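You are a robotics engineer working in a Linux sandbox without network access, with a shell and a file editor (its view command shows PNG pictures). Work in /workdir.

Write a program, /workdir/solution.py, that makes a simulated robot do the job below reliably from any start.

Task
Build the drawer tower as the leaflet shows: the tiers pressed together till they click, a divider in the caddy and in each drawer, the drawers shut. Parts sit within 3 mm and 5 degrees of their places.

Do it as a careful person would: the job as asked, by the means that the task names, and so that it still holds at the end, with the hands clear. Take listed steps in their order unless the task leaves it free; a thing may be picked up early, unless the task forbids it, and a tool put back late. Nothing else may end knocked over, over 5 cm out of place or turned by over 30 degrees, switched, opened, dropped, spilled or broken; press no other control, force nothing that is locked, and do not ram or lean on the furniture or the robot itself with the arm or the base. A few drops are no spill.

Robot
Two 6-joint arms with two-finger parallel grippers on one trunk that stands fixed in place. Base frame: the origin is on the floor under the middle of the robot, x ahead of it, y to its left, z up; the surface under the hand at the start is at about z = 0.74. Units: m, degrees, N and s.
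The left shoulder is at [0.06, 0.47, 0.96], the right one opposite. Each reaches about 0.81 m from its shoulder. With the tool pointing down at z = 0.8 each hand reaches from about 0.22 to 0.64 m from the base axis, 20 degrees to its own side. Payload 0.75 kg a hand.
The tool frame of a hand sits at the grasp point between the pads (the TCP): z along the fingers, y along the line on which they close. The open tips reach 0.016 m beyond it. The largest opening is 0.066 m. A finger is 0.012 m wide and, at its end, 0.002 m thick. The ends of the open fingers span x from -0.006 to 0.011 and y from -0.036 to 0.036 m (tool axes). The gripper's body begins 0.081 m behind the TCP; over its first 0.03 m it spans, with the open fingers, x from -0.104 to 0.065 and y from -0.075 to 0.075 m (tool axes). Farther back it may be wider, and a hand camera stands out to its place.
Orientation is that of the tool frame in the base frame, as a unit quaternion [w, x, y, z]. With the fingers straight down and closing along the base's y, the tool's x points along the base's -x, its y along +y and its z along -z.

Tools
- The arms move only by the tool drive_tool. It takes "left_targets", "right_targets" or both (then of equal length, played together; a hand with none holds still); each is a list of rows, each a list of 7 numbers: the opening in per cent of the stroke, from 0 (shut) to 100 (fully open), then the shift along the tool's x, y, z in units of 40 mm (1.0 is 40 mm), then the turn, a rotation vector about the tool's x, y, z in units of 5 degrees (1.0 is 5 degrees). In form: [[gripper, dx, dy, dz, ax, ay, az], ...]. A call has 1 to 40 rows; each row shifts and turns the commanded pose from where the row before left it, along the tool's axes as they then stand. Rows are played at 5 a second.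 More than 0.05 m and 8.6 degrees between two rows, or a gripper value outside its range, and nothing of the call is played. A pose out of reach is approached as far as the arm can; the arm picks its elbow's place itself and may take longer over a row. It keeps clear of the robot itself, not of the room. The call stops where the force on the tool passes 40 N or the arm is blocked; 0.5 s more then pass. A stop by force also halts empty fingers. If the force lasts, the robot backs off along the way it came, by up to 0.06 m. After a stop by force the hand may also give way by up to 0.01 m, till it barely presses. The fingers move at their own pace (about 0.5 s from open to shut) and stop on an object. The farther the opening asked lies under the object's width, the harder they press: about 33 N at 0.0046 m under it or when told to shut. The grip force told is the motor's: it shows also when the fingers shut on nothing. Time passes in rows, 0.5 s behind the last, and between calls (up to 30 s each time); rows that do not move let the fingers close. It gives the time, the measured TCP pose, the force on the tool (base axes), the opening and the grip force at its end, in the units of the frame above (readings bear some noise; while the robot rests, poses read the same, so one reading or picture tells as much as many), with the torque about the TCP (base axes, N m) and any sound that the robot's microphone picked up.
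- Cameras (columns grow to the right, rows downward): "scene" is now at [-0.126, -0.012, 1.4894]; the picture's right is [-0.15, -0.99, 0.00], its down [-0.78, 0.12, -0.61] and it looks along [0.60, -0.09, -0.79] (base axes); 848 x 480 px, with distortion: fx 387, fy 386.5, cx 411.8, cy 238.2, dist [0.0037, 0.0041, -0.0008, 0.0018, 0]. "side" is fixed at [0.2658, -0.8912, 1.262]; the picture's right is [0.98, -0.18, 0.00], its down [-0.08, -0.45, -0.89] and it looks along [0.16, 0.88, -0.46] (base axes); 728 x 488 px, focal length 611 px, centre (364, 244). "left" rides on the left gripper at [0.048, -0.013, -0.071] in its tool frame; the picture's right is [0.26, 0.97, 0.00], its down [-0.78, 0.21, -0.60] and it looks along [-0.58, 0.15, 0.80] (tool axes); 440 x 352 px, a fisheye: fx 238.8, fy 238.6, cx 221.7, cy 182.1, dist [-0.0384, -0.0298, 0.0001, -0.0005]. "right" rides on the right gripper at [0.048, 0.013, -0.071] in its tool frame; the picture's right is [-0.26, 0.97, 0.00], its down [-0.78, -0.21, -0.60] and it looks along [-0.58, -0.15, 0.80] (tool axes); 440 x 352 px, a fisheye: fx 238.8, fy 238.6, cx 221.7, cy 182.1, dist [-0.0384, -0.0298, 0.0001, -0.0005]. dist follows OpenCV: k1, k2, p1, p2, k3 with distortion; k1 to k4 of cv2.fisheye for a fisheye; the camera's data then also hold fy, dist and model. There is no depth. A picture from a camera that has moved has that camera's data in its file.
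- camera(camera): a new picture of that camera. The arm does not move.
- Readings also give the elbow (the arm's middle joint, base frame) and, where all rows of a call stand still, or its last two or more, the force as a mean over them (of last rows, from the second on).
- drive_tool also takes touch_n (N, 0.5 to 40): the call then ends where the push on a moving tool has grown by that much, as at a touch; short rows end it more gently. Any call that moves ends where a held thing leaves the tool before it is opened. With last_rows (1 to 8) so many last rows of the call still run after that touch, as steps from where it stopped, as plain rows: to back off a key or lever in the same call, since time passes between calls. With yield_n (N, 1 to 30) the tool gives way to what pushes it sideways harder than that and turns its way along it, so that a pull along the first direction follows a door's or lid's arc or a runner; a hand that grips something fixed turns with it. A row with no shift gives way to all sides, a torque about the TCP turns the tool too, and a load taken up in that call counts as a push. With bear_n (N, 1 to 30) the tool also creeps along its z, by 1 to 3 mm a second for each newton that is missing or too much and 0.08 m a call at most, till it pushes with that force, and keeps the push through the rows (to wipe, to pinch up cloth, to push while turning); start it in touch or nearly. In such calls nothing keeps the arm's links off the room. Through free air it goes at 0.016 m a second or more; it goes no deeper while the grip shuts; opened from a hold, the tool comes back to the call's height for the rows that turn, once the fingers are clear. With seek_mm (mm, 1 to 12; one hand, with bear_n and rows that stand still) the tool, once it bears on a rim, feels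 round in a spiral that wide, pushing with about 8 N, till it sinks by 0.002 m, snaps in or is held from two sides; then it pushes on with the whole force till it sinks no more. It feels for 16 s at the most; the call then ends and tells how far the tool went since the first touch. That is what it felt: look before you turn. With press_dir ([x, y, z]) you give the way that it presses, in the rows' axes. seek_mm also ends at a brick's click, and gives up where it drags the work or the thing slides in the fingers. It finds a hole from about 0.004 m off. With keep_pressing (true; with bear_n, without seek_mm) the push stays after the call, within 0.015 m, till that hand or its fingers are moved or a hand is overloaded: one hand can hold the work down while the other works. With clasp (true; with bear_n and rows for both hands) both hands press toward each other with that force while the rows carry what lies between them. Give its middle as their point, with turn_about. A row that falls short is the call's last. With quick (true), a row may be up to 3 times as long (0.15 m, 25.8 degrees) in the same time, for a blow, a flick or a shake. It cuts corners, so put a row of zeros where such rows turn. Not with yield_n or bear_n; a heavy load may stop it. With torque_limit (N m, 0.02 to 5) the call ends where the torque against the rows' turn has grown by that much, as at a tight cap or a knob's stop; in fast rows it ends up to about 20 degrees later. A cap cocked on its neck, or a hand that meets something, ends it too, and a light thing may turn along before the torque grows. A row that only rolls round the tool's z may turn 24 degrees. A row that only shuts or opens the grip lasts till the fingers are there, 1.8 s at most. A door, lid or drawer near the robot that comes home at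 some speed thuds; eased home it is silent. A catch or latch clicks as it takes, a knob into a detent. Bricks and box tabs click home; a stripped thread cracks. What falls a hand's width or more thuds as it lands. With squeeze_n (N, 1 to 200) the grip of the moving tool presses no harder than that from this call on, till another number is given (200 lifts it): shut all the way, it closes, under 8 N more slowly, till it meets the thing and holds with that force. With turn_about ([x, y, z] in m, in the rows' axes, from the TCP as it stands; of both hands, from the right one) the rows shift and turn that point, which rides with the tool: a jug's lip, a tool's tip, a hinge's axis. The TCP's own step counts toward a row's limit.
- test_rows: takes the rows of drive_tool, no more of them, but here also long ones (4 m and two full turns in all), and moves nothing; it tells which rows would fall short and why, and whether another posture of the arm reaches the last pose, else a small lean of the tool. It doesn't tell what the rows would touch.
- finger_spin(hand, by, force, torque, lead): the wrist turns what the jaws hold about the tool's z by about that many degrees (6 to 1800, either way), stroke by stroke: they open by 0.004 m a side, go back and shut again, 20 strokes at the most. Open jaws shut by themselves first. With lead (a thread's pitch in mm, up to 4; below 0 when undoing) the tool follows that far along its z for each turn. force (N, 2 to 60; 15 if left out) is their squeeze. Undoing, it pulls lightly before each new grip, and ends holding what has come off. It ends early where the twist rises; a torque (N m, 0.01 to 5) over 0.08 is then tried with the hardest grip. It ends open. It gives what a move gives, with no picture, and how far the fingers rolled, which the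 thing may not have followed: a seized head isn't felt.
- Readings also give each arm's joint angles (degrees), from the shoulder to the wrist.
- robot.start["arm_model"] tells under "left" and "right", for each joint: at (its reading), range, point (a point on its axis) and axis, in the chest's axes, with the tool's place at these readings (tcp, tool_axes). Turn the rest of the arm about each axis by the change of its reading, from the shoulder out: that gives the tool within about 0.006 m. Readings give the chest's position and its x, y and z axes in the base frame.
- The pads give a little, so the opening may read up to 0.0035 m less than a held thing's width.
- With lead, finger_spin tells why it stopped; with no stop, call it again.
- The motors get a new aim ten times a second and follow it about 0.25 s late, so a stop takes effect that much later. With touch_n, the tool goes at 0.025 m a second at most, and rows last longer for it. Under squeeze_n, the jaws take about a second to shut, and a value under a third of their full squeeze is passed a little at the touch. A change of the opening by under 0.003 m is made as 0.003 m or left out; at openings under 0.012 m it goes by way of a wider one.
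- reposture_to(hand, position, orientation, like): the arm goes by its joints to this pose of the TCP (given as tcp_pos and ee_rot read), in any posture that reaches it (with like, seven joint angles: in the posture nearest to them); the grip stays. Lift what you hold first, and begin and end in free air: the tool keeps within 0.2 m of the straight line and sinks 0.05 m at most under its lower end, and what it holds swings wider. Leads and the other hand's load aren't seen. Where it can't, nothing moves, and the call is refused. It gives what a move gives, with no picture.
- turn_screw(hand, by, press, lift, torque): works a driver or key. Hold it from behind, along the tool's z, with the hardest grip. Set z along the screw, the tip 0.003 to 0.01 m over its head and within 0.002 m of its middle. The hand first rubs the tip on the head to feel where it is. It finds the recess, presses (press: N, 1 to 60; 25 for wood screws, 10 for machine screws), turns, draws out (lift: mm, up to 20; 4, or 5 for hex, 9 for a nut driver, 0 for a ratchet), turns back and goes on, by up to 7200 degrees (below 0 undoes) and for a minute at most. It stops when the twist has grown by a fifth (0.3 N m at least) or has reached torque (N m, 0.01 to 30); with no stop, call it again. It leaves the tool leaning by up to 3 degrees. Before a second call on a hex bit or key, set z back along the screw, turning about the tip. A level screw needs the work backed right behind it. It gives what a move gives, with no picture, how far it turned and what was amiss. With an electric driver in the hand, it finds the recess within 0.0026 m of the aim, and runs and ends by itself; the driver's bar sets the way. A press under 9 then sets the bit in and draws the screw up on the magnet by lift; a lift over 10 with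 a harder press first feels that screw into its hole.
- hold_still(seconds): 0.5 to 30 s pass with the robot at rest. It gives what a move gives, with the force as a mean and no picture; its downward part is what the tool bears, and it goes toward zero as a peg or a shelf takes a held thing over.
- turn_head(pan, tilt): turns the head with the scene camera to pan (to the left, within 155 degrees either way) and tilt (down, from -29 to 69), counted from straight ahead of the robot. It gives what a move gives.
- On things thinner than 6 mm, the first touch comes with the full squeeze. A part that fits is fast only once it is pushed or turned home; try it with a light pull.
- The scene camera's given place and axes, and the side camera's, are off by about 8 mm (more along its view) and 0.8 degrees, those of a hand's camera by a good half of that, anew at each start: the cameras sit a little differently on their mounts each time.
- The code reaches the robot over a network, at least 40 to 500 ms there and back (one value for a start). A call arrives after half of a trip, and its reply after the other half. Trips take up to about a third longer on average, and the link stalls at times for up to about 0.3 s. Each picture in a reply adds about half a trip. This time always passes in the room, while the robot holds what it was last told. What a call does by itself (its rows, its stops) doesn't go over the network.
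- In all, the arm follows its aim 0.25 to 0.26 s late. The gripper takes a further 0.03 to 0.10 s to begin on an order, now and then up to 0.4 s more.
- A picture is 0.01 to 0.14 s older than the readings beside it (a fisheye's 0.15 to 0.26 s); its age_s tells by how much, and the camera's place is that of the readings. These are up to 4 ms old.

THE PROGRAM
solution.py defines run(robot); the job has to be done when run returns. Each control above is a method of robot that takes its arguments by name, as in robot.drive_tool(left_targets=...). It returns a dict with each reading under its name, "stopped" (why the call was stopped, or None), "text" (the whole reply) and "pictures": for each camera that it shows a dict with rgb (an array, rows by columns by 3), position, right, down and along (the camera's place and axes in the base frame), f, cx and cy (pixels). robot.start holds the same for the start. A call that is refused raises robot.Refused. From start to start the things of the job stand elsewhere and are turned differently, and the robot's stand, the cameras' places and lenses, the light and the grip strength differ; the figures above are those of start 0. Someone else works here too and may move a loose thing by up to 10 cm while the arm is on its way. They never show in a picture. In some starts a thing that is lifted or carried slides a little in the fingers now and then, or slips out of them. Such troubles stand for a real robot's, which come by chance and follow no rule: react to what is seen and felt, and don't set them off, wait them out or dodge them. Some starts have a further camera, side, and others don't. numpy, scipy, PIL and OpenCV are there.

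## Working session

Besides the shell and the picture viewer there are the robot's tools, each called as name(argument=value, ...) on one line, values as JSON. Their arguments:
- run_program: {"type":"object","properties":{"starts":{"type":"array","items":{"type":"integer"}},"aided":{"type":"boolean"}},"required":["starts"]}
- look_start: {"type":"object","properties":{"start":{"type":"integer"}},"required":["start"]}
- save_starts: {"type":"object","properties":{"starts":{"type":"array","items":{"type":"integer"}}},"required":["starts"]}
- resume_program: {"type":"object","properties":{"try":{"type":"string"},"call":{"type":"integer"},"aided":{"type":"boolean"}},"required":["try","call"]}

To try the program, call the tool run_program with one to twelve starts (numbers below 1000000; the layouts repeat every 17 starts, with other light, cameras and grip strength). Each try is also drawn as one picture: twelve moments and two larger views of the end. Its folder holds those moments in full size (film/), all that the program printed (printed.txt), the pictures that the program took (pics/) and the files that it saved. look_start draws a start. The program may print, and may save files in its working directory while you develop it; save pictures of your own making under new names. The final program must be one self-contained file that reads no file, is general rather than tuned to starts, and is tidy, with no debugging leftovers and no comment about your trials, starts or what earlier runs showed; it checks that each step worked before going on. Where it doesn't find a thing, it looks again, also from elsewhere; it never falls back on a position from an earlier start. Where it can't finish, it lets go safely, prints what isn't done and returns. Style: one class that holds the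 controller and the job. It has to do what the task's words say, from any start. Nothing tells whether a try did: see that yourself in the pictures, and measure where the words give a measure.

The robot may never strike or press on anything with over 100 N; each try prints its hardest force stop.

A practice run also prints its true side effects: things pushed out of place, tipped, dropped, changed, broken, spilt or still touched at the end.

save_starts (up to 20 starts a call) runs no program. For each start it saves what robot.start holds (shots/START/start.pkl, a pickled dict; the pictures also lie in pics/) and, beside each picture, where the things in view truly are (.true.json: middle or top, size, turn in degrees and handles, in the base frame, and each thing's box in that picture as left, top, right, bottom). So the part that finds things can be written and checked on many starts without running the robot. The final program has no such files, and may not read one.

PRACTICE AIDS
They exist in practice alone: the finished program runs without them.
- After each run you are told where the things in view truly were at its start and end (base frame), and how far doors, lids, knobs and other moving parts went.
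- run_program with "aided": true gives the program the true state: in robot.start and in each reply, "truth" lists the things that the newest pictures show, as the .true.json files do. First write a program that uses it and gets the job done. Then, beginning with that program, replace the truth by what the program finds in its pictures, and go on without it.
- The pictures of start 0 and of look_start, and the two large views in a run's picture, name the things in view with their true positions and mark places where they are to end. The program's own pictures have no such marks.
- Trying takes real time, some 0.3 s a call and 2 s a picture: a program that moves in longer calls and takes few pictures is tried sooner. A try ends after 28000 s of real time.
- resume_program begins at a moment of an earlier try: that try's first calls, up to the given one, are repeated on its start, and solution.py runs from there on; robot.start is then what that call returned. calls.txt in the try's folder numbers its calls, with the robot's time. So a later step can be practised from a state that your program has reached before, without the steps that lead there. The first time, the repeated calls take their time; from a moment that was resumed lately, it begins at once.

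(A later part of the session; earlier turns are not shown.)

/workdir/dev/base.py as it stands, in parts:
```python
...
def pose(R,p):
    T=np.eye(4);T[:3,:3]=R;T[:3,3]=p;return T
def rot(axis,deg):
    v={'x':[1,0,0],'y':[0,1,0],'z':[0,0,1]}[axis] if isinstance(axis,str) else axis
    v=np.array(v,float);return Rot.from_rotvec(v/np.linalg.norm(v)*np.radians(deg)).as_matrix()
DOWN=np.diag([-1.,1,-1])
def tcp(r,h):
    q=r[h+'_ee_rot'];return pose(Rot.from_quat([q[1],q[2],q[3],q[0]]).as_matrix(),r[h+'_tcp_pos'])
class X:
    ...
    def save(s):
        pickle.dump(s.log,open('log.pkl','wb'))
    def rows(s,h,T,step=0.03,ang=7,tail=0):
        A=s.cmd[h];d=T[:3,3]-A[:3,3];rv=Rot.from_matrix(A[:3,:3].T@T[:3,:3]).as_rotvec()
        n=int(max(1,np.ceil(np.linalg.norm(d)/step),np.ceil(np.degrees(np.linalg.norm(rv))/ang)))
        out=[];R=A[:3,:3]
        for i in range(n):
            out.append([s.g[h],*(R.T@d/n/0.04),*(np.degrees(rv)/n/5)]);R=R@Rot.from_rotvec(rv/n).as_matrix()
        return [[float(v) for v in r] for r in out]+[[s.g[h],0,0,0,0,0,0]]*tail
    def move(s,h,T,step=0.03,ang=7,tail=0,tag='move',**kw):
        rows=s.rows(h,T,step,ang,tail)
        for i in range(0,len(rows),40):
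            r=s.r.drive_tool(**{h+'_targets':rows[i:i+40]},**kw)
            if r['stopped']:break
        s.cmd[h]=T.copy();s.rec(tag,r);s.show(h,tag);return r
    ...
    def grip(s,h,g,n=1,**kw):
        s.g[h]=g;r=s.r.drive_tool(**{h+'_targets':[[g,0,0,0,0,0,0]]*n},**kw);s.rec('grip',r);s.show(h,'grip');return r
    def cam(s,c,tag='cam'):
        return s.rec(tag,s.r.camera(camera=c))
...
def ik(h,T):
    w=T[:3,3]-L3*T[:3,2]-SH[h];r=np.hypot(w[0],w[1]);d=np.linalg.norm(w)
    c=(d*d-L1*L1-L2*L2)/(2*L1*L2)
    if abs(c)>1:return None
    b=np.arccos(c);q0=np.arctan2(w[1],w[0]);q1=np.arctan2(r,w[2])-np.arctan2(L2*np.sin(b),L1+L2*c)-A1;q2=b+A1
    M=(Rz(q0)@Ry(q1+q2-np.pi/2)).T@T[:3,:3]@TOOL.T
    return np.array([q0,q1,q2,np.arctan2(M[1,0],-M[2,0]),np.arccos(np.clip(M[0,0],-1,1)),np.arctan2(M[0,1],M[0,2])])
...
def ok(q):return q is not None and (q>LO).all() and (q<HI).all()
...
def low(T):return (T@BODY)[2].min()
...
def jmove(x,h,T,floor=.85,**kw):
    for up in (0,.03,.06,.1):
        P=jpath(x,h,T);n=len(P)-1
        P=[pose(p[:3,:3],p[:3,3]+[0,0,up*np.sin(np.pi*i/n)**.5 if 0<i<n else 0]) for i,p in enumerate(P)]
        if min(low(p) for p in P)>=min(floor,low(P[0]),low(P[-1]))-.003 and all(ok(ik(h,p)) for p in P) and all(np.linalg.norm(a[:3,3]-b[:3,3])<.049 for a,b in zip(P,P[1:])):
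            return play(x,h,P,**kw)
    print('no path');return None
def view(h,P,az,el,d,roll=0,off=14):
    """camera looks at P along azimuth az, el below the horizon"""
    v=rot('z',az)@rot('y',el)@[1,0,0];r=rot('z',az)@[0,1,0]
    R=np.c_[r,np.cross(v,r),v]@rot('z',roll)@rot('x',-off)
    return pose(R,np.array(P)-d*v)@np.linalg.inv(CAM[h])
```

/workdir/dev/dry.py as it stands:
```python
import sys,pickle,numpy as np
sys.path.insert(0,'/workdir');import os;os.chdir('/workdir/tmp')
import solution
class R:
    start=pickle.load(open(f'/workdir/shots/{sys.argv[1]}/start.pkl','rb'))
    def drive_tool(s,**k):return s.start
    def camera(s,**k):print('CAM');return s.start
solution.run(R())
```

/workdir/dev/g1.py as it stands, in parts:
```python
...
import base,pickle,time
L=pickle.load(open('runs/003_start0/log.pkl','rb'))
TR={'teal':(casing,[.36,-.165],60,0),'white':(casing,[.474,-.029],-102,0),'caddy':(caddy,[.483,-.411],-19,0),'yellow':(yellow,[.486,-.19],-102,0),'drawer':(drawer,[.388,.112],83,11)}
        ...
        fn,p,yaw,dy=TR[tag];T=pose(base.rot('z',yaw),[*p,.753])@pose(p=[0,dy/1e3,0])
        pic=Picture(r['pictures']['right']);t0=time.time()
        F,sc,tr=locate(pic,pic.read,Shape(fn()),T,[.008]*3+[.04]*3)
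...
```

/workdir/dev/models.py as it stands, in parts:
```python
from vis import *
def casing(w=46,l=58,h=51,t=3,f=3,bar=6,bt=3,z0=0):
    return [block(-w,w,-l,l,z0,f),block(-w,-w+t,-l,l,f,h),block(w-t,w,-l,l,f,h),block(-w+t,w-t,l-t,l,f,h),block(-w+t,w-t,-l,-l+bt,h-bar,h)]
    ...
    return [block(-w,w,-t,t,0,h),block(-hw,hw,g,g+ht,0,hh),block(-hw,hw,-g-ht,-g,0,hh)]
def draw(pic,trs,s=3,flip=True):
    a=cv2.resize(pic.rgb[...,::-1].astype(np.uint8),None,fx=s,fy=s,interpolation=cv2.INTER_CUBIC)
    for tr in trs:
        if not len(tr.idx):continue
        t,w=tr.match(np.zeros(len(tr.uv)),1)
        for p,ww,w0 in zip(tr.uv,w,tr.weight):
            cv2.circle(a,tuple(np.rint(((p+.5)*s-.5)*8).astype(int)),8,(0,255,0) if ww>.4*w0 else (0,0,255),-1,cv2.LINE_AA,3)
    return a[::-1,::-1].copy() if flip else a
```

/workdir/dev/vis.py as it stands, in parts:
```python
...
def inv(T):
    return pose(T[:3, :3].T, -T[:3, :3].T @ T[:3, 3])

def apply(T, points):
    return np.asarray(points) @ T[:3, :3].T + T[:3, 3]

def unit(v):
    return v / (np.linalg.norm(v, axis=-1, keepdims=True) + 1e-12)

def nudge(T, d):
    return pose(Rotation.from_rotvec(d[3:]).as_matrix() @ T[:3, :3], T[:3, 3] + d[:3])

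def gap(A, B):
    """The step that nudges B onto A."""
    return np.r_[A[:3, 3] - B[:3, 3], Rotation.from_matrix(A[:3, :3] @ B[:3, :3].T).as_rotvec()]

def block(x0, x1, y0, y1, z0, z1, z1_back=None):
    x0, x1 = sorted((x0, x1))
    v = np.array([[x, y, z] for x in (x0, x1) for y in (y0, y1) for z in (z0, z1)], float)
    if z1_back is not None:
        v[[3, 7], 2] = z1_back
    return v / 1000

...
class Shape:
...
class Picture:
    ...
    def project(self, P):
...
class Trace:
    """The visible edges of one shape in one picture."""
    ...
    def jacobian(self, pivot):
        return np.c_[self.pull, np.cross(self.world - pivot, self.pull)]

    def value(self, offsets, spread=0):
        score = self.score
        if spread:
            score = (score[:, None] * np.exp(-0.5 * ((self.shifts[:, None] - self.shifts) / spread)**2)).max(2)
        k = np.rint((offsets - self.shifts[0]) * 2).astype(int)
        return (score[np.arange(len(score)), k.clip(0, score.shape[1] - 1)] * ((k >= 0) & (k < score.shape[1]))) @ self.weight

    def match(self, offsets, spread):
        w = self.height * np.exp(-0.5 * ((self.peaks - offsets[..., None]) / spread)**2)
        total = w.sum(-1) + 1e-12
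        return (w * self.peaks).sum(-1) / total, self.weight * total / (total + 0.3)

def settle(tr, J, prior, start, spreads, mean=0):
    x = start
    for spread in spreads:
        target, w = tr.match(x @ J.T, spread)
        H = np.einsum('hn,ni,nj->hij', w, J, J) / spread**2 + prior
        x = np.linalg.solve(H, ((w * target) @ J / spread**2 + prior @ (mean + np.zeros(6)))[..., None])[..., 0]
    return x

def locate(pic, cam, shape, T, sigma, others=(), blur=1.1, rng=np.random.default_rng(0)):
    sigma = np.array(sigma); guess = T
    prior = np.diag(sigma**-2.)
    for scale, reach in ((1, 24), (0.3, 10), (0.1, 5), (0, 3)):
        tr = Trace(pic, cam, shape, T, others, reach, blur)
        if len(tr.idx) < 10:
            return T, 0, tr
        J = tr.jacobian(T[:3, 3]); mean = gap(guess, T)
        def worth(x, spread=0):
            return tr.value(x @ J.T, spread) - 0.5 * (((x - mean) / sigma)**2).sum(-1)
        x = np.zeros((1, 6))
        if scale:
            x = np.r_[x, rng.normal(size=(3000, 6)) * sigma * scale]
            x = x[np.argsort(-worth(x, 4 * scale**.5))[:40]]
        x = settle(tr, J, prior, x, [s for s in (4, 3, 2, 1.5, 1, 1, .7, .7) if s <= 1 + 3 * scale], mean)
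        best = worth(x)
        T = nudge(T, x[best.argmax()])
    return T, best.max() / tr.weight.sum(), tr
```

View /workdir/tmp/a.png

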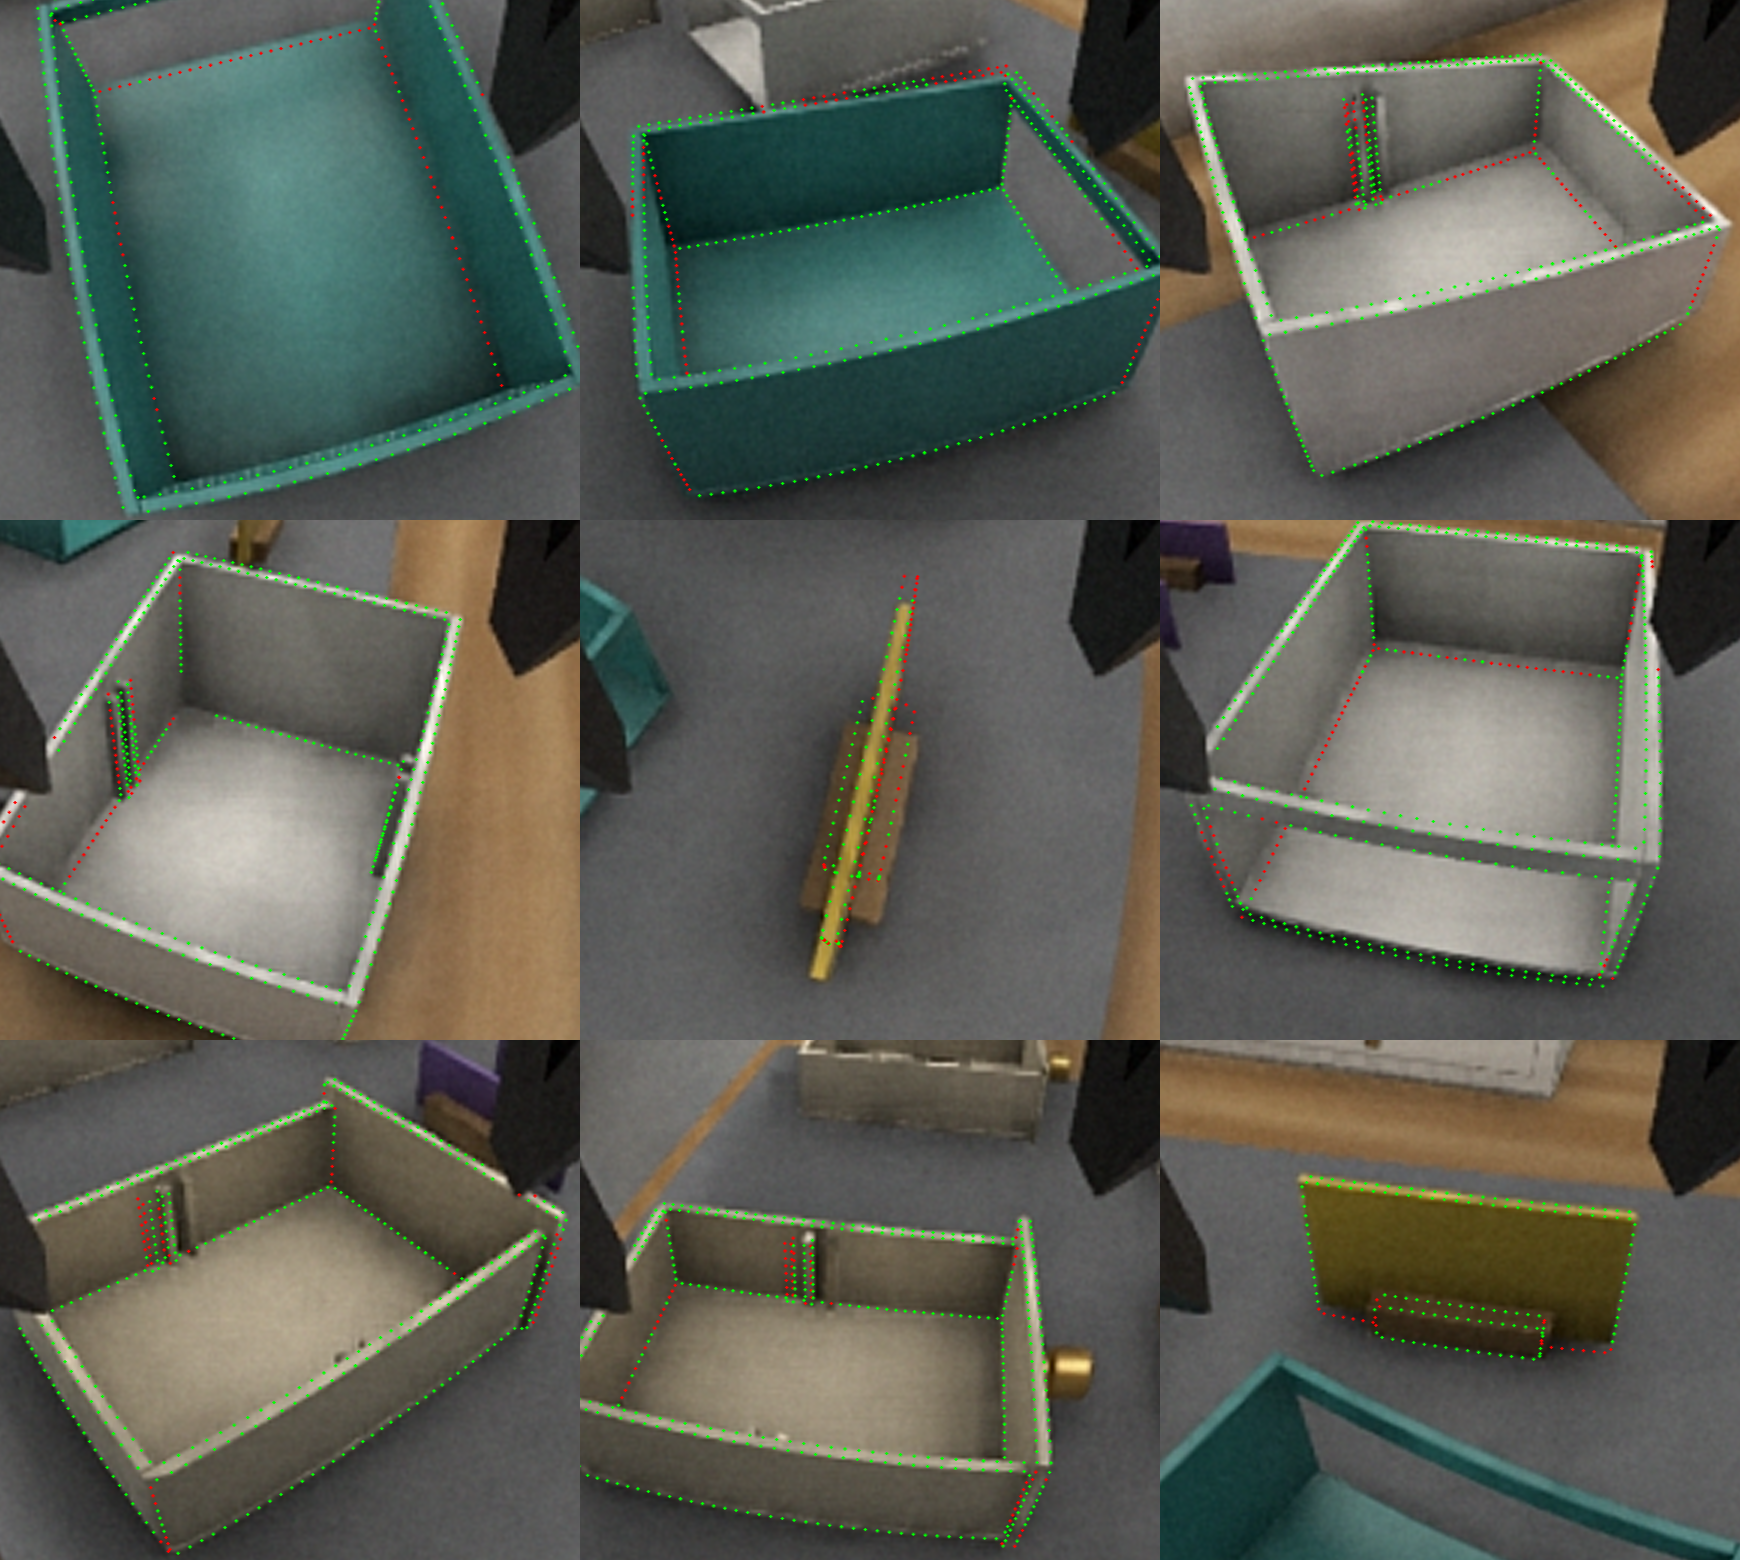

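```bash
cd /workdir && cat > dev/e3.py <<'E'
def run(robot):
    x=X(robot)
    t0=time.time()
    try:
        jmove(x,'right',pose(DOWN,[0.33,-0.3,1.02]))
        for name,P,azs in (('drawer',[.345,.104,.775],(-135,-90,-45,0,45,180)),('drawer2',[.443,.285,.775],(-120,-30,0,60,120)),('purple',[.491,.121,.77],(-100,-50,-10))):
            for az in azs:
                for el in ((70,45) if name!='drawer2' else (50,)):
                    for d in (.13,.14,.15,.16,.17,.19):
                        T=view('left',P,az,el,d)
                        if low(T)>.82 and ok(ik('left',T)) and T[0,3]>.22:
                            if jmove(x,'left',T,tag=f'{name} {az} {el} {d}'): x.cam('left',name)
                            break
        jmove(x,'left',pose(DOWN,[0.35,0.3,1.0]))
        for name,p,yaw,loc,gy in (('teal',[.323,-.067,.753],176,[0,.0565,.04],0),('caddy',[.498,-.389,.753],-46,[-.0445,.0,.043],90)):
            O=pose(rot('z',yaw),p)
            G=O@pose(rot('z',gy+(180 if name=='teal' else 0))@DOWN,loc)
            x.g['right']=70
            up=G.copy();up[2,3]+=.08
            jmove(x,'right',up);x.move('right',G,step=.01,tail=2);x.cam('right','pre');x.grip('right',0,4);x.cam('right','held')
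            x.move('right',up,step=.01)
            x.cam('right','held')
            H=pose(rot('x',50)@DOWN,[.36,-.06,.98])
            jmove(x,'right',H);x.cam('right','held')
            C=(H@np.linalg.inv(G)@O@[0,0,0,1])[:3];print(C)
            for az,el,d in ((-90,15,.2),(-55,10,.19),(-120,10,.19),(-90,45,.2)):
                T=view('left',C,az,el,d)
                if ok(ik('left',T)) and low(T)>.83:
                    jmove(x,'left',T,tag=f'under {az} {el}');x.cam('left',name+'under')
                else:print('no',az,el,low(T),ik('left',T))
            jmove(x,'left',pose(DOWN,[0.35,0.3,1.0]))
            up[2,3]+=.04
            jmove(x,'right',up);G[2,3]+=.004;x.move('right',G,step=.01,tail=2);x.grip('right',50,3);x.move('right',up)
    finally:
        x.save();print(time.time()-t0)
E
cat dev/base.py dev/e3.py > solution.py;python3 dev/dry.py 14 | cut -c1-22 | grep -v CAM | tr '\n' ';'
```

```text
play right t 0.0 pos [;drawer -135 70 0.15 le;drawer -135 45 0.16 le;drawer -90 70 0.15 lef;drawer -90 45 0.16 lef;drawer -45 70 0.15 lef;drawer -45 45 0.16 lef;drawer 0 70 0.15 left ;drawer 0 45 0.16 left ;drawer 45 70 0.15 left;drawer 45 45 0.16 left;drawer 180 70 0.15 lef;drawer 180 45 0.16 lef;drawer2 -120 50 0.16 l;drawer2 -30 50 0.16 le;drawer2 0 50 0.16 left;drawer2 60 50 0.16 lef;drawer2 120 50 0.16 le;purple -100 70 0.15 le;purple -100 45 0.17 le;purple -50 70 0.15 lef;purple -50 45 0.17 lef;purple -10 70 0.15 lef;purple -10 45 0.17 lef;play left t 0.0 pos [0;play right t 0.0 pos [;move right t 0.0 pos [;grip right t 0.0 pos [;move right t 0.0 pos [;play right t 0.0 pos [;[0.36   0.007  0.9976];under -90 15 left t 0.;no -55 10 1.0087177321;under -120 10 left t 0;under -90 45 left t 0.;play left t 0.0 pos [0;play right t 0.0 pos [;move right t 0.0 pos [;grip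 right t 0.0 pos [;move right t 0.0 pos [;play right t 0.0 pos [;move right t 0.0 pos [;grip right t 0.0 pos [;move right t 0.0 pos [;play right t 0.0 pos [;[ 0.36   -0.0557  0.91;under -90 15 left t 0.;no -55 10 0.9294188806;under -120 10 left t 0;under -90 45 left t 0.;play left t 0.0 pos [0;play right t 0.0 pos [;move right t 0.0 pos [;grip right t 0.0 pos [;move right t 0.0 pos [;0.3182058334350586;
```

run_program(starts=[14])

```text
start 14: the program ran to its end; ended at 169 s after 88 calls; force stops 0; side effects: none; picture: runs/004_start14/film.png
truly, at the start (base frame, m): small cream drawer middle [0.345, 0.104, 0.773], turned -175.0 degrees; low purple divider middle [0.491, 0.121, 0.767], turned -98.0 degrees; small cream drawer middle [0.443, 0.285, 0.773], turned -147.0 degrees; low purple divider middle [0.539, 0.114, 0.767], turned -98.0 degrees; small cream drawer middle [0.6, 0.233, 0.773], turned -112.0 degrees; low purple divider middle [0.586, 0.108, 0.767], turned -98.0 degrees; tall yellow divider middle [0.499, -0.193, 0.776], turned -98.0 degrees; pink casing middle [0.338, -0.323, 0.778], turned -78.0 degrees; teal casing middle [0.323, -0.067, 0.778], turned 176.0 degrees; white brush caddy middle [0.498, -0.389, 0.786], turned -46.0 degrees; grey work board middle [0.43, -0.027, 0.752], turned -98.0 degrees; white casing middle [0.475, -0.033, 0.778], turned -98.0 degrees
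truly, at the end (base frame, m): small cream drawer middle [0.345, 0.104, 0.773], turned -175.0 degrees; low purple divider middle [0.491, 0.121, 0.767], turned -98.0 degrees; small cream drawer middle [0.443, 0.285, 0.773], turned -147.0 degrees; low purple divider middle [0.539, 0.114, 0.767], turned -98.0 degrees; small cream drawer middle [0.6, 0.233, 0.773], turned -112.0 degrees; low purple divider middle [0.586, 0.108, 0.767], turned -98.0 degrees; tall yellow divider middle [0.499, -0.193, 0.776], turned -98.0 degrees; pink casing middle [0.338, -0.323, 0.778], turned -78.0 degrees; teal casing middle [0.329, -0.069, 0.779], turned 170.0 degrees; white brush caddy middle [0.495, -0.386, 0.787], turned -48.0 degrees; white casing middle [0.475, -0.033, 0.778], turned -98.0 degrees; yellow t-shirt middle [0.752, -0.526, 0.778], its own corners (two of the hem, then the upper outer ends) [[0.835, -0.529, 0.745], [0.763, -0.531, 0.745], [0.723, -0.418, 0.745], [0.8, -0.607, 0.745]], the middle of its top edge [0.672, -0.49, 0.747], 20% lying open; grey work board middle [0.43, -0.027, 0.752], turned -98.0 degrees; white washing tub middle [0.757, -0.516, 0.775], turned 82.0 degrees; drawer tower leaflet middle [0.822, -0.106, 0.873], turned -97.0 degrees
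[-0.4  3.2  2.3] deg [ 0.8  0.2 -0.1] F [1.0, 1.3, 4.1] q [15.6, 20.1, 0.0, 98.4, 0.9, 61.5, -28.8] open 0.0464 0.0 stop None []
move right t 132.7 pos [ 0.4685 -0.3538  0.7988] err mm [1.4 3.2 2.8] deg [ 1.   0.  -0.2] F [2.0, -0.6, 5.2] q [15.5, 28.8, 0.0, 101.9, 1.2, 49.1, -29.2] open 0.0464 0.1 stop None []
grip right t 135.0 pos [ 0.4683 -0.3539  0.7985] err mm [1.2 3.1 2.5] deg [ 0.9 -0.  -0.1] F [-2.0, 0.0, 5.3] q [15.5, 28.8, 0.0, 102.0, 1.1, 49.0, -29.2] open 0.0064 27.9 stop None []
move right t 137.9 pos [ 0.4607 -0.355   0.8626] err mm [ -6.4   2.  -13.4] deg [0.4 2.  0. ] F [0.8, 0.0, -9.2] q [15.6, 21.7, 0.0, 99.3, 1.0, 60.9, -29.1] open 0.0064 27.4 stop None []
play right t 142.1 pos [ 0.3604 -0.0602  0.9704] err mm [ 0.4 -0.2 -9.6] deg [-0.9  0.9  0.5] F [11.2, 8.9, -3.6] q [40.5, 14.2, 0.0, 102.5, 57.7, 43.9, 3.6] open 0.0064 27.9 stop None []
[ 0.36   -0.0557  0.9183]
under -90 15 left t 148.3 pos [0.3599 0.0539 0.9669] err mm [-0.7  3.   1.1] deg [0.2 0.2 0. ] F [-7.1, 7.6, 1.7] q [40.9, 14.6, 0.0, 104.3, 63.8, 41.4, -106.9] open 0.066 0.1 stop None []
no -55 10 0.9294188806102227 [-1.1259  0.1462  2.0902  2.1065  0.1671 -1.9446]
under -120 10 left t 150.7 pos [0.4106 0.0312 0.9558] err mm [-0.2  0.1  1.2] deg [ 0.1 -0.   0.3] F [-12.3, 7.6, 0.0] q [34.1, 39.4, 0.0, 68.0, 59.2, 76.8, -117.3] open 0.066 0.0 stop None []
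under -90 45 left t 153.7 pos [0.3603 0.011  0.9985] err mm [ -0.3  -1.9 -14.2] deg [ 1.2  1.2 -0.1] F [1.8, -2.7, -5.1] q [52.0, 27.8, 0.0, 64.6, 14.1, 72.0, -55.3] open 0.066 0.1 stop None []
play left t 158.6 pos [0.3527 0.2969 0.9977] err mm [ 2.7 -3.1 -2.3] deg [-0.6  0.3 -0.3] F [8.7, -4.9, 0.9] q [30.2, -2.4, 0.0, 104.8, 0.7, 77.5, 29.5] open 0.066 0.1 stop None []
play right t 162.4 pos [ 0.4645 -0.3549  0.9131] err mm [-2.6  2.1 -2.9] deg [ 1.   0.6 -0.4] F [-11.0, -2.8, -3.3] q [15.4, 17.1, 0.0, 95.7, 1.1, 67.5, -28.7] open 0.0064 28.0 stop None []
move right t 166.0 pos [ 0.4684 -0.3542  0.8021] err mm [1.3 2.8 2.1] deg [ 0.7  0.  -0.4] F [0.0, 0.1, 4.9] q [15.5, 28.4, 0.0, 101.9, 1.0, 49.6, -28.9] open 0.0064 27.6 stop None []
grip right t 167.6 pos [ 0.4678 -0.3537  0.8011] err mm [0.7 3.3 1.1] deg [ 0.8  0.2 -0.2] F [-0.8, -0.8, 3.4] q [15.6, 28.5, 0.0, 101.9, 1.0, 49.6, -28.9] open 0.0332 0.1 stop None []
move right t 169.2 pos [ 0.4639 -0.3545  0.9036] err mm [ -3.2   2.5 -12.4] deg [ 0.5  1.4 -0.1] F [0.8, 1.4, -6.6] q [15.5, 18.3, 0.0, 95.8, 1.0, 67.1, -28.9] open 0.0332 0.0 stop None []
277.345716714859
```

```bash
cd /workdir && cat > dev/tagmont.py <<'E'
import sys,pickle,cv2,numpy as np
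# tagmont.py run scale cols regex [x0 y0 w h]
import re
L=pickle.load(open(sys.argv[1]+'/log.pkl','rb'));sc=float(sys.argv[2]);cols=int(sys.argv[3]);ims=[]
for i,(tag,c,r) in enumerate(L):
    for cam,p in r.get('pictures',{}).items():
        if re.search(sys.argv[4],f'{i}:{tag}'):
            a=p['rgb'][...,::-1]
            if cam in('left','right'):a=a[::-1,::-1]
            if len(sys.argv)>5:x,y,w,h=map(int,sys.argv[5:9]);a=a[y:y+h,x:x+w]
            a=cv2.resize(a,None,fx=sc,fy=sc,interpolation=cv2.INTER_CUBIC);cv2.putText(a,f'{i} {tag}',(4,14),0,.5,(0,255,255),1);ims.append(a)
while len(ims)%cols: ims.append(np.zeros_like(ims[0]))
cv2.imwrite('tmp/a.png',np.vstack([np.hstack(ims[i:i+cols]) for i in range(0,len(ims),cols)]))
E
python3 dev/tagmont.py runs/004_start14 1.1 4 'under|held'
```

```text
(no output)
```

View /workdir/tmp/a.png

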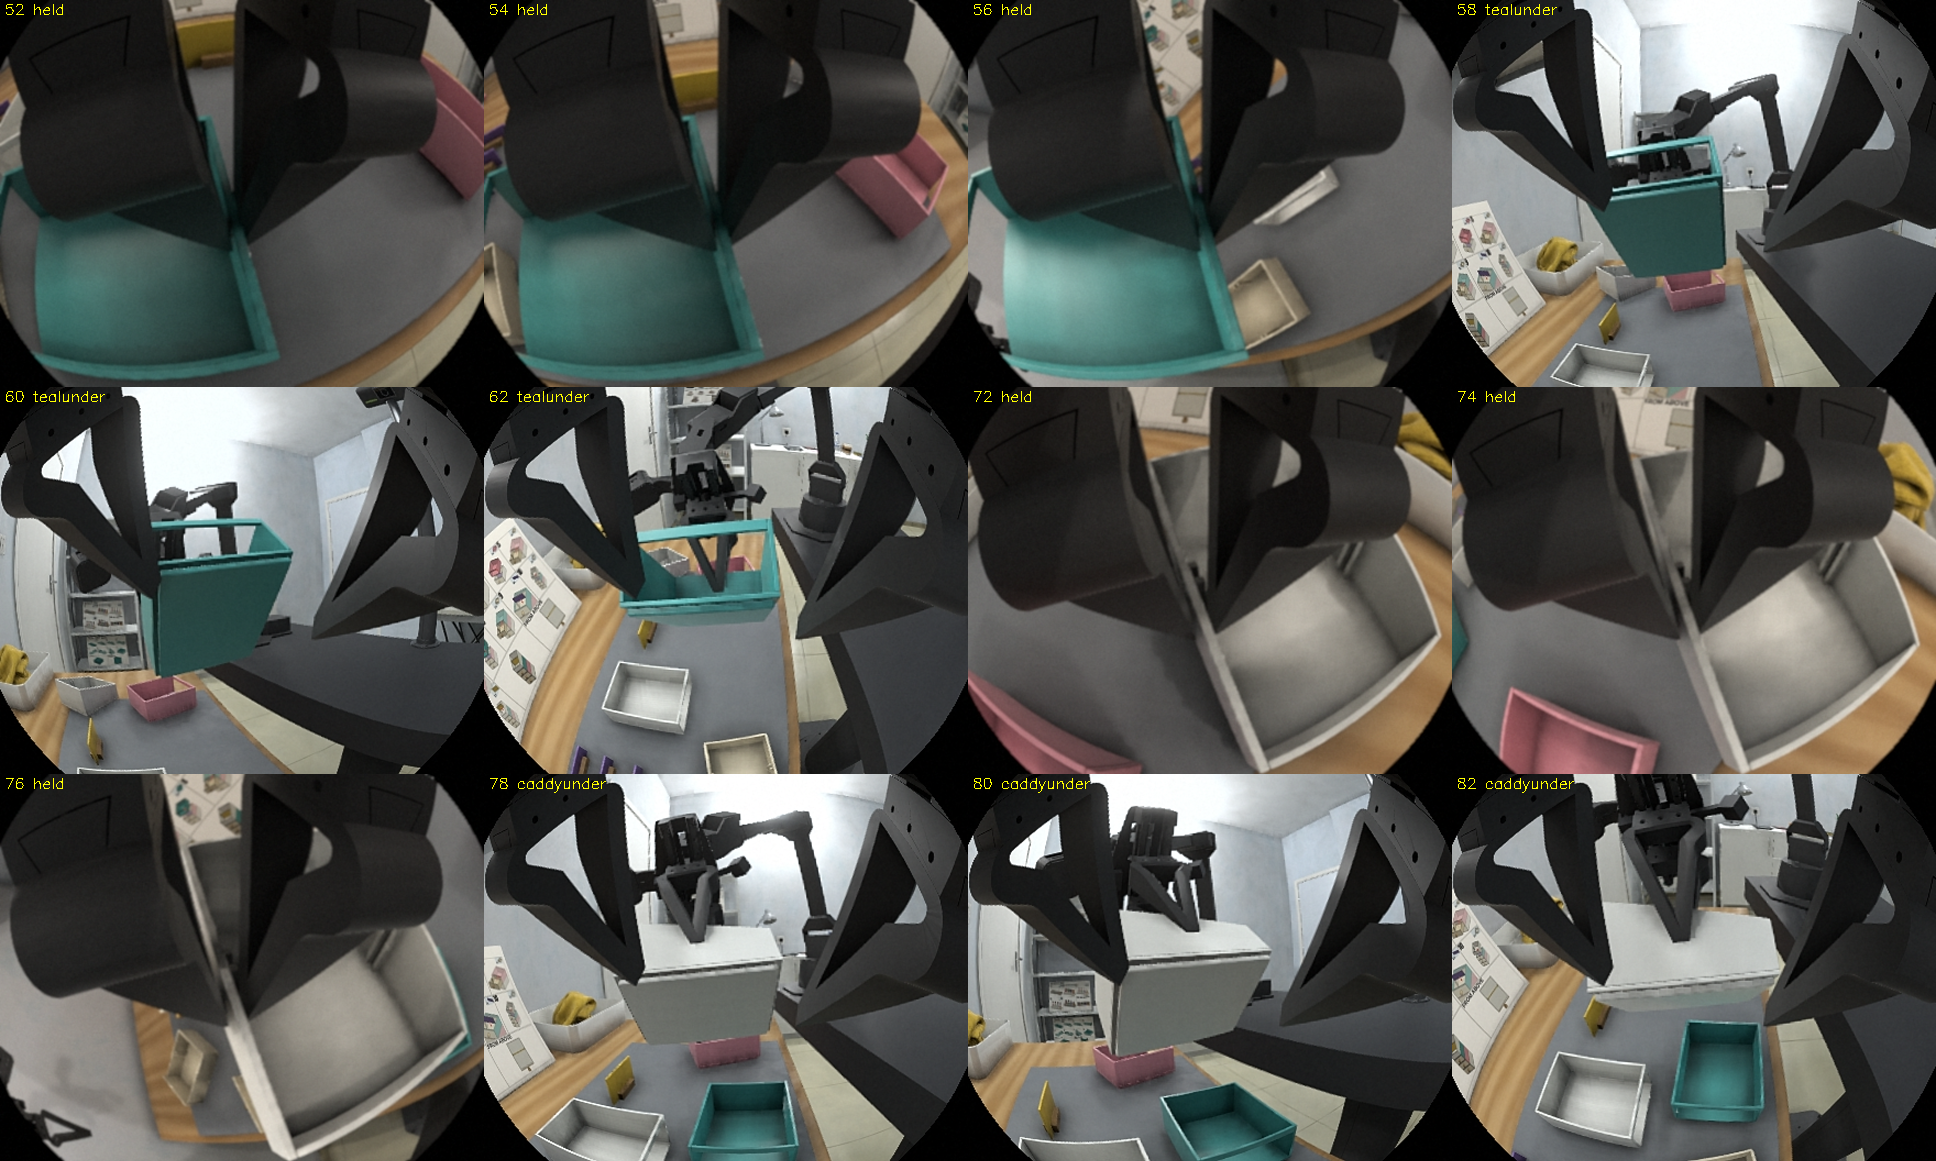

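```bash
cd /workdir
python3 - <<'E'
s=open('dev/vis.py').read()
a=s.index("def locate(")
s=s[:a]+'''def locate(pic, cam, shape, T, sigma, others=(), blur=1.1, rng=np.random.default_rng(0)):
    sigma = np.array(sigma); guess = T
    prior = np.diag(sigma**-2.)
    for reach, spreads in ((26, (5, 4, 3, 2, 1.5)), (9, (2.5, 2, 1.5, 1)), (3, ())):
        tr = Trace(pic, cam, shape, T, others, reach, blur)
        if len(tr.idx) < 10:
            return T, 0, tr
        J = tr.jacobian(T[:3, 3]); mean = gap(guess, T)
        def worth(x, spread=0):
            return tr.value(x @ J.T, spread) - 0.5 * (((x - mean) / sigma)**2).sum(-1)
        metric = (J.T * tr.weight) @ J / tr.weight.sum()
        x = np.zeros((1, 6))
        if reach > 20:
            x = np.r_[x, rng.normal(size=(2000, 6)) * sigma * [1, 1, 1, .3, .3, .3]]
        for spread in spreads:
            x = x[np.argsort(-worth(x, spread))[:60]]
            root = np.linalg.cholesky(np.linalg.inv(6 * metric / spread**2 + 2 * prior))
            x = np.r_[x, x[rng.integers(len(x), size=900)] + rng.normal(size=(900, 6)) @ root.T]
            x = x[np.argsort(-worth(x, spread))[:60]]
            x = np.r_[x, settle(tr, J, prior, x, [spread] * 2, mean)]
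        x = settle(tr, J, prior, x, (1.2, 1, .8, .7), mean)
        best = worth(x)
        T = nudge(T, x[best.argmax()])
    return T, best.max() / tr.weight.sum(), tr
'''
open('dev/vis.py','w').write(s)
s=open('dev/models.py').read()
a=s.index("def casing");b=s.index("def draw(")
s=s[:a]+'''def casing(w=46,l=58,h=48,t=3,f=3,bar=6,bt=3,pd=3,pi=3.5):
    return [block(-w,w,-l,l,0,f),block(-w,-w+t,-l,l,f,h),block(w-t,w,-l,l,f,h),block(-w+t,w-t,l-t,l,f,h),block(-w+t,w-t,-l,-l+bt,h-bar,h),block(-w+pi,w-pi,-l+pi,l-pi,-pd,0)]
def ribs(w,y,z0,z1,g,rt,rd):
    return [block(s*w,s*(w-rd),y+a,y+b,z0,z1) for s in(-1,1) for a,b in((-g-rt,-g),(g,g+rt))]
def drawer(w=42,back=54,h=34,t=2.5,f=2.5,pw=45,ph=40,pt=3,pz=0,ry=4,rz=30,g=2,rt=2,rd=3):
    return [block(-w,w,-58,back,0,f),block(-w,-w+t,-58,back,f,h),block(w-t,w,-58,back,f,h),block(-w+t,w-t,back-t,back,f,h),block(-pw,pw,-58-pt,-58,pz,ph)]+ribs(w-t,ry,f,rz,g,rt,rd)
def caddy(w=46,l=58,h=64,hf=40,t=3,f=3,ry=8,rz=48,g=2,rt=2,rd=3,pd=3,pi=3.5):
    z=lambda y:hf+(h-hf)*(y+l)/2/l
    return [block(-w,w,-l,l,0,f),block(-w,-w+t,-l,l,f,hf,h),block(w-t,w,-l,l,f,hf,h),block(-w+t,w-t,l-t,l,f,z(l-t),h),block(-w+t,w-t,-l,-l+t,f,hf,z(-l+t)),block(-w+pi,w-pi,-l+pi,l-pi,-pd,0)]+ribs(w-t,ry,f,rz,g,rt,rd)
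def yellow(w=42.5,h=46,t=1.5,hw=25,hh=12,g=2,ht=6):
    return [block(-w,w,-t,t,0,h),block(-hw,hw,g,g+ht,0,hh),block(-hw,hw,-g-ht,-g,0,hh)]
def purple(w=38.5,h=29,t=1.5,hw=23,hh=12,g=2,ht=6):
    return yellow(w,h,t,hw,hh,g,ht)
'''+s[b:]
open('dev/models.py','w').write(s)
E
cat > dev/g2.py <<'E'
import sys;sys.path.insert(0,'dev')
from models import *
import base,pickle,time,inspect
def gather():
    V=[]
    TR={'teal':('casing',[.36,-.165,.756],60,0),'white':('casing',[.474,-.029,.756],-102,0),'caddy':('caddy',[.483,-.411,.756],-19,0),'yellow':('yellow',[.486,-.19,.753],-102,0),'drawer':('drawer',[.388,.112,.753],83,11)}
    TR2={'drawer':('drawer',[.345,.104,.753],-175,11),'drawer2':('drawer',[.443,.285,.753],-147,11),'purple':('purple',[.491,.121,.753],-98,0)}
    for run,tr,h in(('003_start0',TR,'right'),('004_start14',TR2,'left')):
        L=pickle.load(open(f'runs/{run}/log.pkl','rb'))
        for i,(tag,c,r) in enumerate(L):
            if 't' in r:last=r
            if tag in tr:
                fn,p,yaw,dy=tr[tag];T=pose(base.rot('z',yaw),p)@pose(p=[0,dy/1e3,0])
            elif tag.endswith('under'):
                fn,loc,gy=('casing',[0,.0565,.037],180) if 'teal' in tag else('caddy',[-.0445,.0,.04],90)
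                T=base.tcp(last,'right')@inv(pose(base.rot('z',gy)@base.DOWN,loc))
            else:continue
            V.append(dict(fn=fn,tag=tag,i=i,h=h,T=T,F=T,pic=Picture(r['pictures'][h]),r=last,cmd=c[h]))
    return V
def fitshape(V,name,fixed,**init):
    fn=globals()[name];par={k:float(v.default) for k,v in inspect.signature(fn).parameters.items()};par.update(init)
    free=[k for k in par if k not in fixed];VV=[v for v in V if v['fn']==name];p0=dict(par)
    for it in range(6):
        sh=Shape(fn(**par));k,a,b=sh.rows[:,:3].astype(int).T
        def pts(p):B=np.array(fn(**p));return B[k,a]+(B[k,b]-B[k,a])*sh.rows[:,5:]
        D=np.stack([pts({**par,f:par[f]+1})-pts(par) for f in free],-1)
        for v in VV:
            if it in(0,3):v['F'],v['sc'],tr=locate(v['pic'],v['pic'].read,sh,v['T'],[.008]*3+[.05]*3 if 'under' not in v['tag'] else [.01]*3+[.07]*3)
            v['tr']=Trace(v['pic'],v['pic'].read,sh,v['F'],reach=5)
        n=len(free);x=np.zeros(n+6*len(VV));med=np.median([v['sc'] for v in VV])
        for spread in((2,1.5,1,1,.8) if it<3 else (1.2,1,.8,.7,.7)):
            H=np.diag(np.r_[[1/2.**2]*n,np.tile([1e4]*3+[400]*3,len(VV))]);g=np.zeros(len(x));g[:n]=[(p0[f]-par[f])/4 for f in free]
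            for j,v in enumerate(VV):
                tr=v['tr']
                if v['sc']<med-.1 or len(tr.idx)<10:continue
                J=np.c_[np.einsum('ni,nif->nf',tr.pull@v['F'][:3,:3],D[tr.idx]),tr.jacobian(v['F'][:3,3])];ix=np.r_[:n,n+6*j:n+6*j+6]
                t,w=tr.match(J@x[ix],spread);H[np.ix_(ix,ix)]+=(J.T*w)@J;g[ix]+=(J.T*w)@t
            x=np.linalg.solve(H,g)
        for f,d in zip(free,x):par[f]+=d
        for j,v in enumerate(VV):v['F']=nudge(v['F'],x[n+6*j:n+6*j+6])
    sd=np.sqrt(np.diag(np.linalg.inv(H))[:n])
    print(name,' '.join(f'{f}={par[f]:.2f}({s:.2f})' for f,s in zip(free,sd)));print(' scores',np.round([v['sc'] for v in VV],2))
    return par
if __name__=='__main__':
    V=gather()
    fitshape(V,'casing',['l']);fitshape(V,'caddy',['l']);fitshape(V,'drawer',['pw','pz']);fitshape(V,'yellow',['w']);fitshape(V,'purple',['w'])
    pickle.dump(V,open('tmp/V.pkl','wb'))
E
time python3 dev/g2.py
```

```text
casing w=45.70(0.06) h=46.37(0.27) t=2.52(0.05) f=2.94(0.26) bar=6.16(0.19) bt=3.27(0.10) pd=3.00(2.00) pi=3.50(2.00)
 scores [0.83 0.79 0.79 0.77 0.82 0.75 0.84 0.78 0.81 0.7  0.78 0.83 0.81 0.78 0.83 0.78 0.83 0.84 0.84 0.48 0.56 0.58]
caddy w=45.93(0.07) h=61.94(0.37) hf=35.47(0.35) t=2.68(0.05) f=2.95(0.34) ry=7.90(0.14) rz=48.00(2.00) g=0.30(0.17) rt=-0.11(0.23) rd=3.89(0.15) pd=3.00(2.00) pi=3.50(2.00)
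 scores [0.84 0.83 0.81 0.86 0.82 0.87 0.83 0.82 0.82 0.84 0.83 0.84 0.56 0.57 0.52]
drawer w=41.91(0.14) back=52.63(0.40) h=34.22(0.24) t=1.99(0.05) f=2.73(0.23) ph=40.45(0.28) pt=2.65(0.08) ry=0.93(0.26) rz=30.00(2.00) g=-0.46(0.16) rt=0.20(0.23) rd=3.76(0.18)
 scores [0.83 0.82 0.78 0.76 0.85 0.77 0.82 0.76 0.67 0.84 0.82 0.79 0.73 0.82 0.81 0.74 0.81 0.83 0.82]
yellow h=47.01(0.85) t=1.40(0.05) hw=25.37(0.21) hh=11.32(0.46) g=2.36(0.17) ht=5.87(0.16)
 scores [0.6  0.63 0.7  0.66 0.71 0.73 0.53 0.7  0.69 0.73 0.71 0.68]
purple h=29.28(0.76) t=1.35(0.10) hw=25.11(0.31) hh=11.29(0.54) g=2.76(1.42) ht=6.76(1.42)
 scores [0.68 0.37 0.5  0.64 0.7  0.63]
real	1m0.359s
user	1m53.867s
sys	0m1.842s
```

```bash
cd /workdir && python3 dev/tagmont.py runs/004_start14 3.2 3 '^(60|62|80):' 115 105 175 160; cp tmp/a.png tmp/b.png; python3 dev/tagmont.py runs/004_start14 3.2 3 '^(8|12|20):' 135 165 175 160; python3 -c "
import cv2,numpy as np
cv2.imwrite('tmp/a.png',np.vstack([cv2.imread('tmp/b.png'),cv2.imread('tmp/a.png')]))"
```

```text
(no output)
```

View /workdir/tmp/a.png

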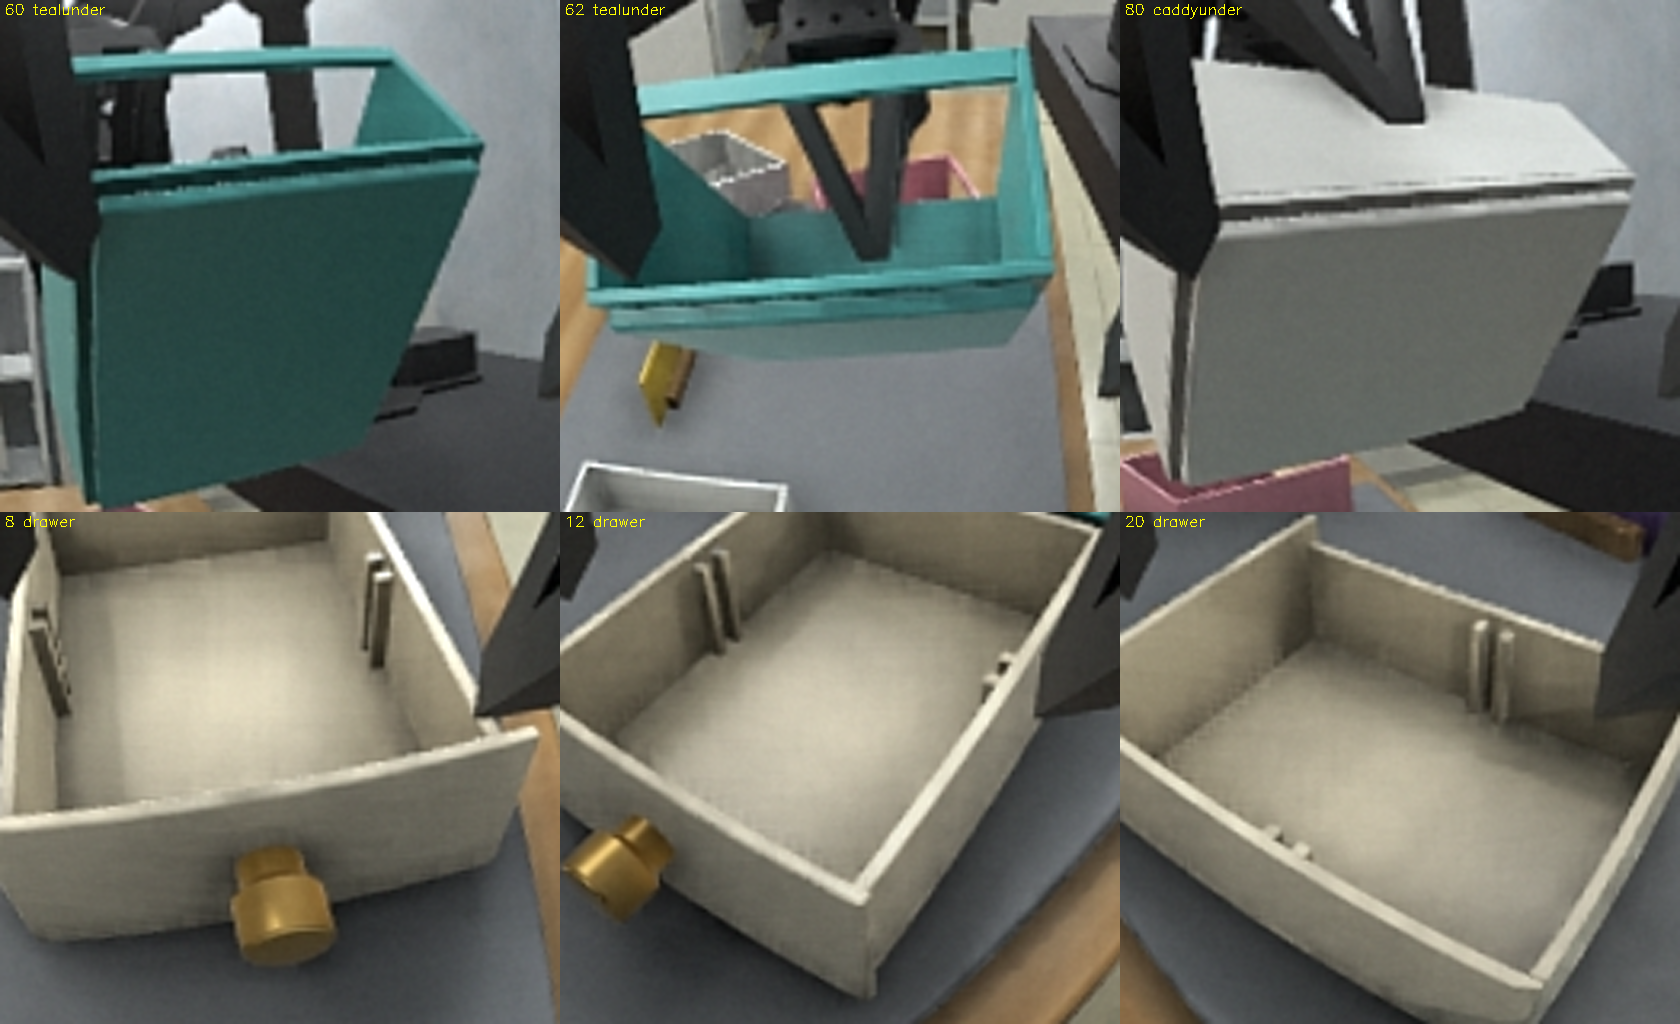

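```bash
cd /workdir && cat > dev/g3.py <<'E'
import sys;sys.path.insert(0,'dev')
from g2 import *
V=pickle.load(open('tmp/V.pkl','rb'))
def rect(v,o,u,w,nu,nw,s=10):
    a,b=np.meshgrid(np.arange(nu*s)/s,np.arange(nw*s)/s)
    P=(np.array(o)+a[...,None]*u+b[...,None]*w)/1e3
    uv=v['pic'].project(apply(inv(v['pic'].read)@v['F'],P)).astype(np.float32)
    im=cv2.remap(v['pic'].rgb[...,::-1],uv,None,cv2.INTER_CUBIC)
    lo,hi=np.percentile(im,[1,99]);im=np.clip((im-lo)/(hi-lo)*255,0,255).astype(np.uint8)
    for k in range(0,nu,2):cv2.line(im,(k*s,0),(k*s,14 if k%10==0 else 6),(0,0,255));cv2.line(im,(k*s,nw*s),(k*s,nw*s-(14 if k%10==0 else 6)),(0,0,255))
    for k in range(0,nw,2):cv2.line(im,(0,k*s),(14 if k%10==0 else 6,k*s),(0,0,255))
    cv2.putText(im,str(v['i']),(20,30),0,.5,(0,255,255));return im
rows=[]
for name,X,y0,z0,nw in(('drawer',36,-10,40,40),('caddy',39.5,0,60,60)):
    c=[]
    for v in V:
        if v['fn']==name and v['sc']>.75:
            e=apply(inv(v['F']),v['pic'].read[:3,3]);s=-np.sign(e[0]);d=unit(e-[s*.04,.005,.02])
            c.append((abs(d[0]),rect(v,[s*X,y0,z0],[0,1,0],[0,0,-1],20,nw)))
    c.sort(key=lambda a:-a[0]);rows.append(np.hstack([a[1] for a in c[:8]]))
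cv2.imwrite('tmp/a.png',np.vstack(rows))
E
python3 dev/g3.py
```

```text
(no output)
```

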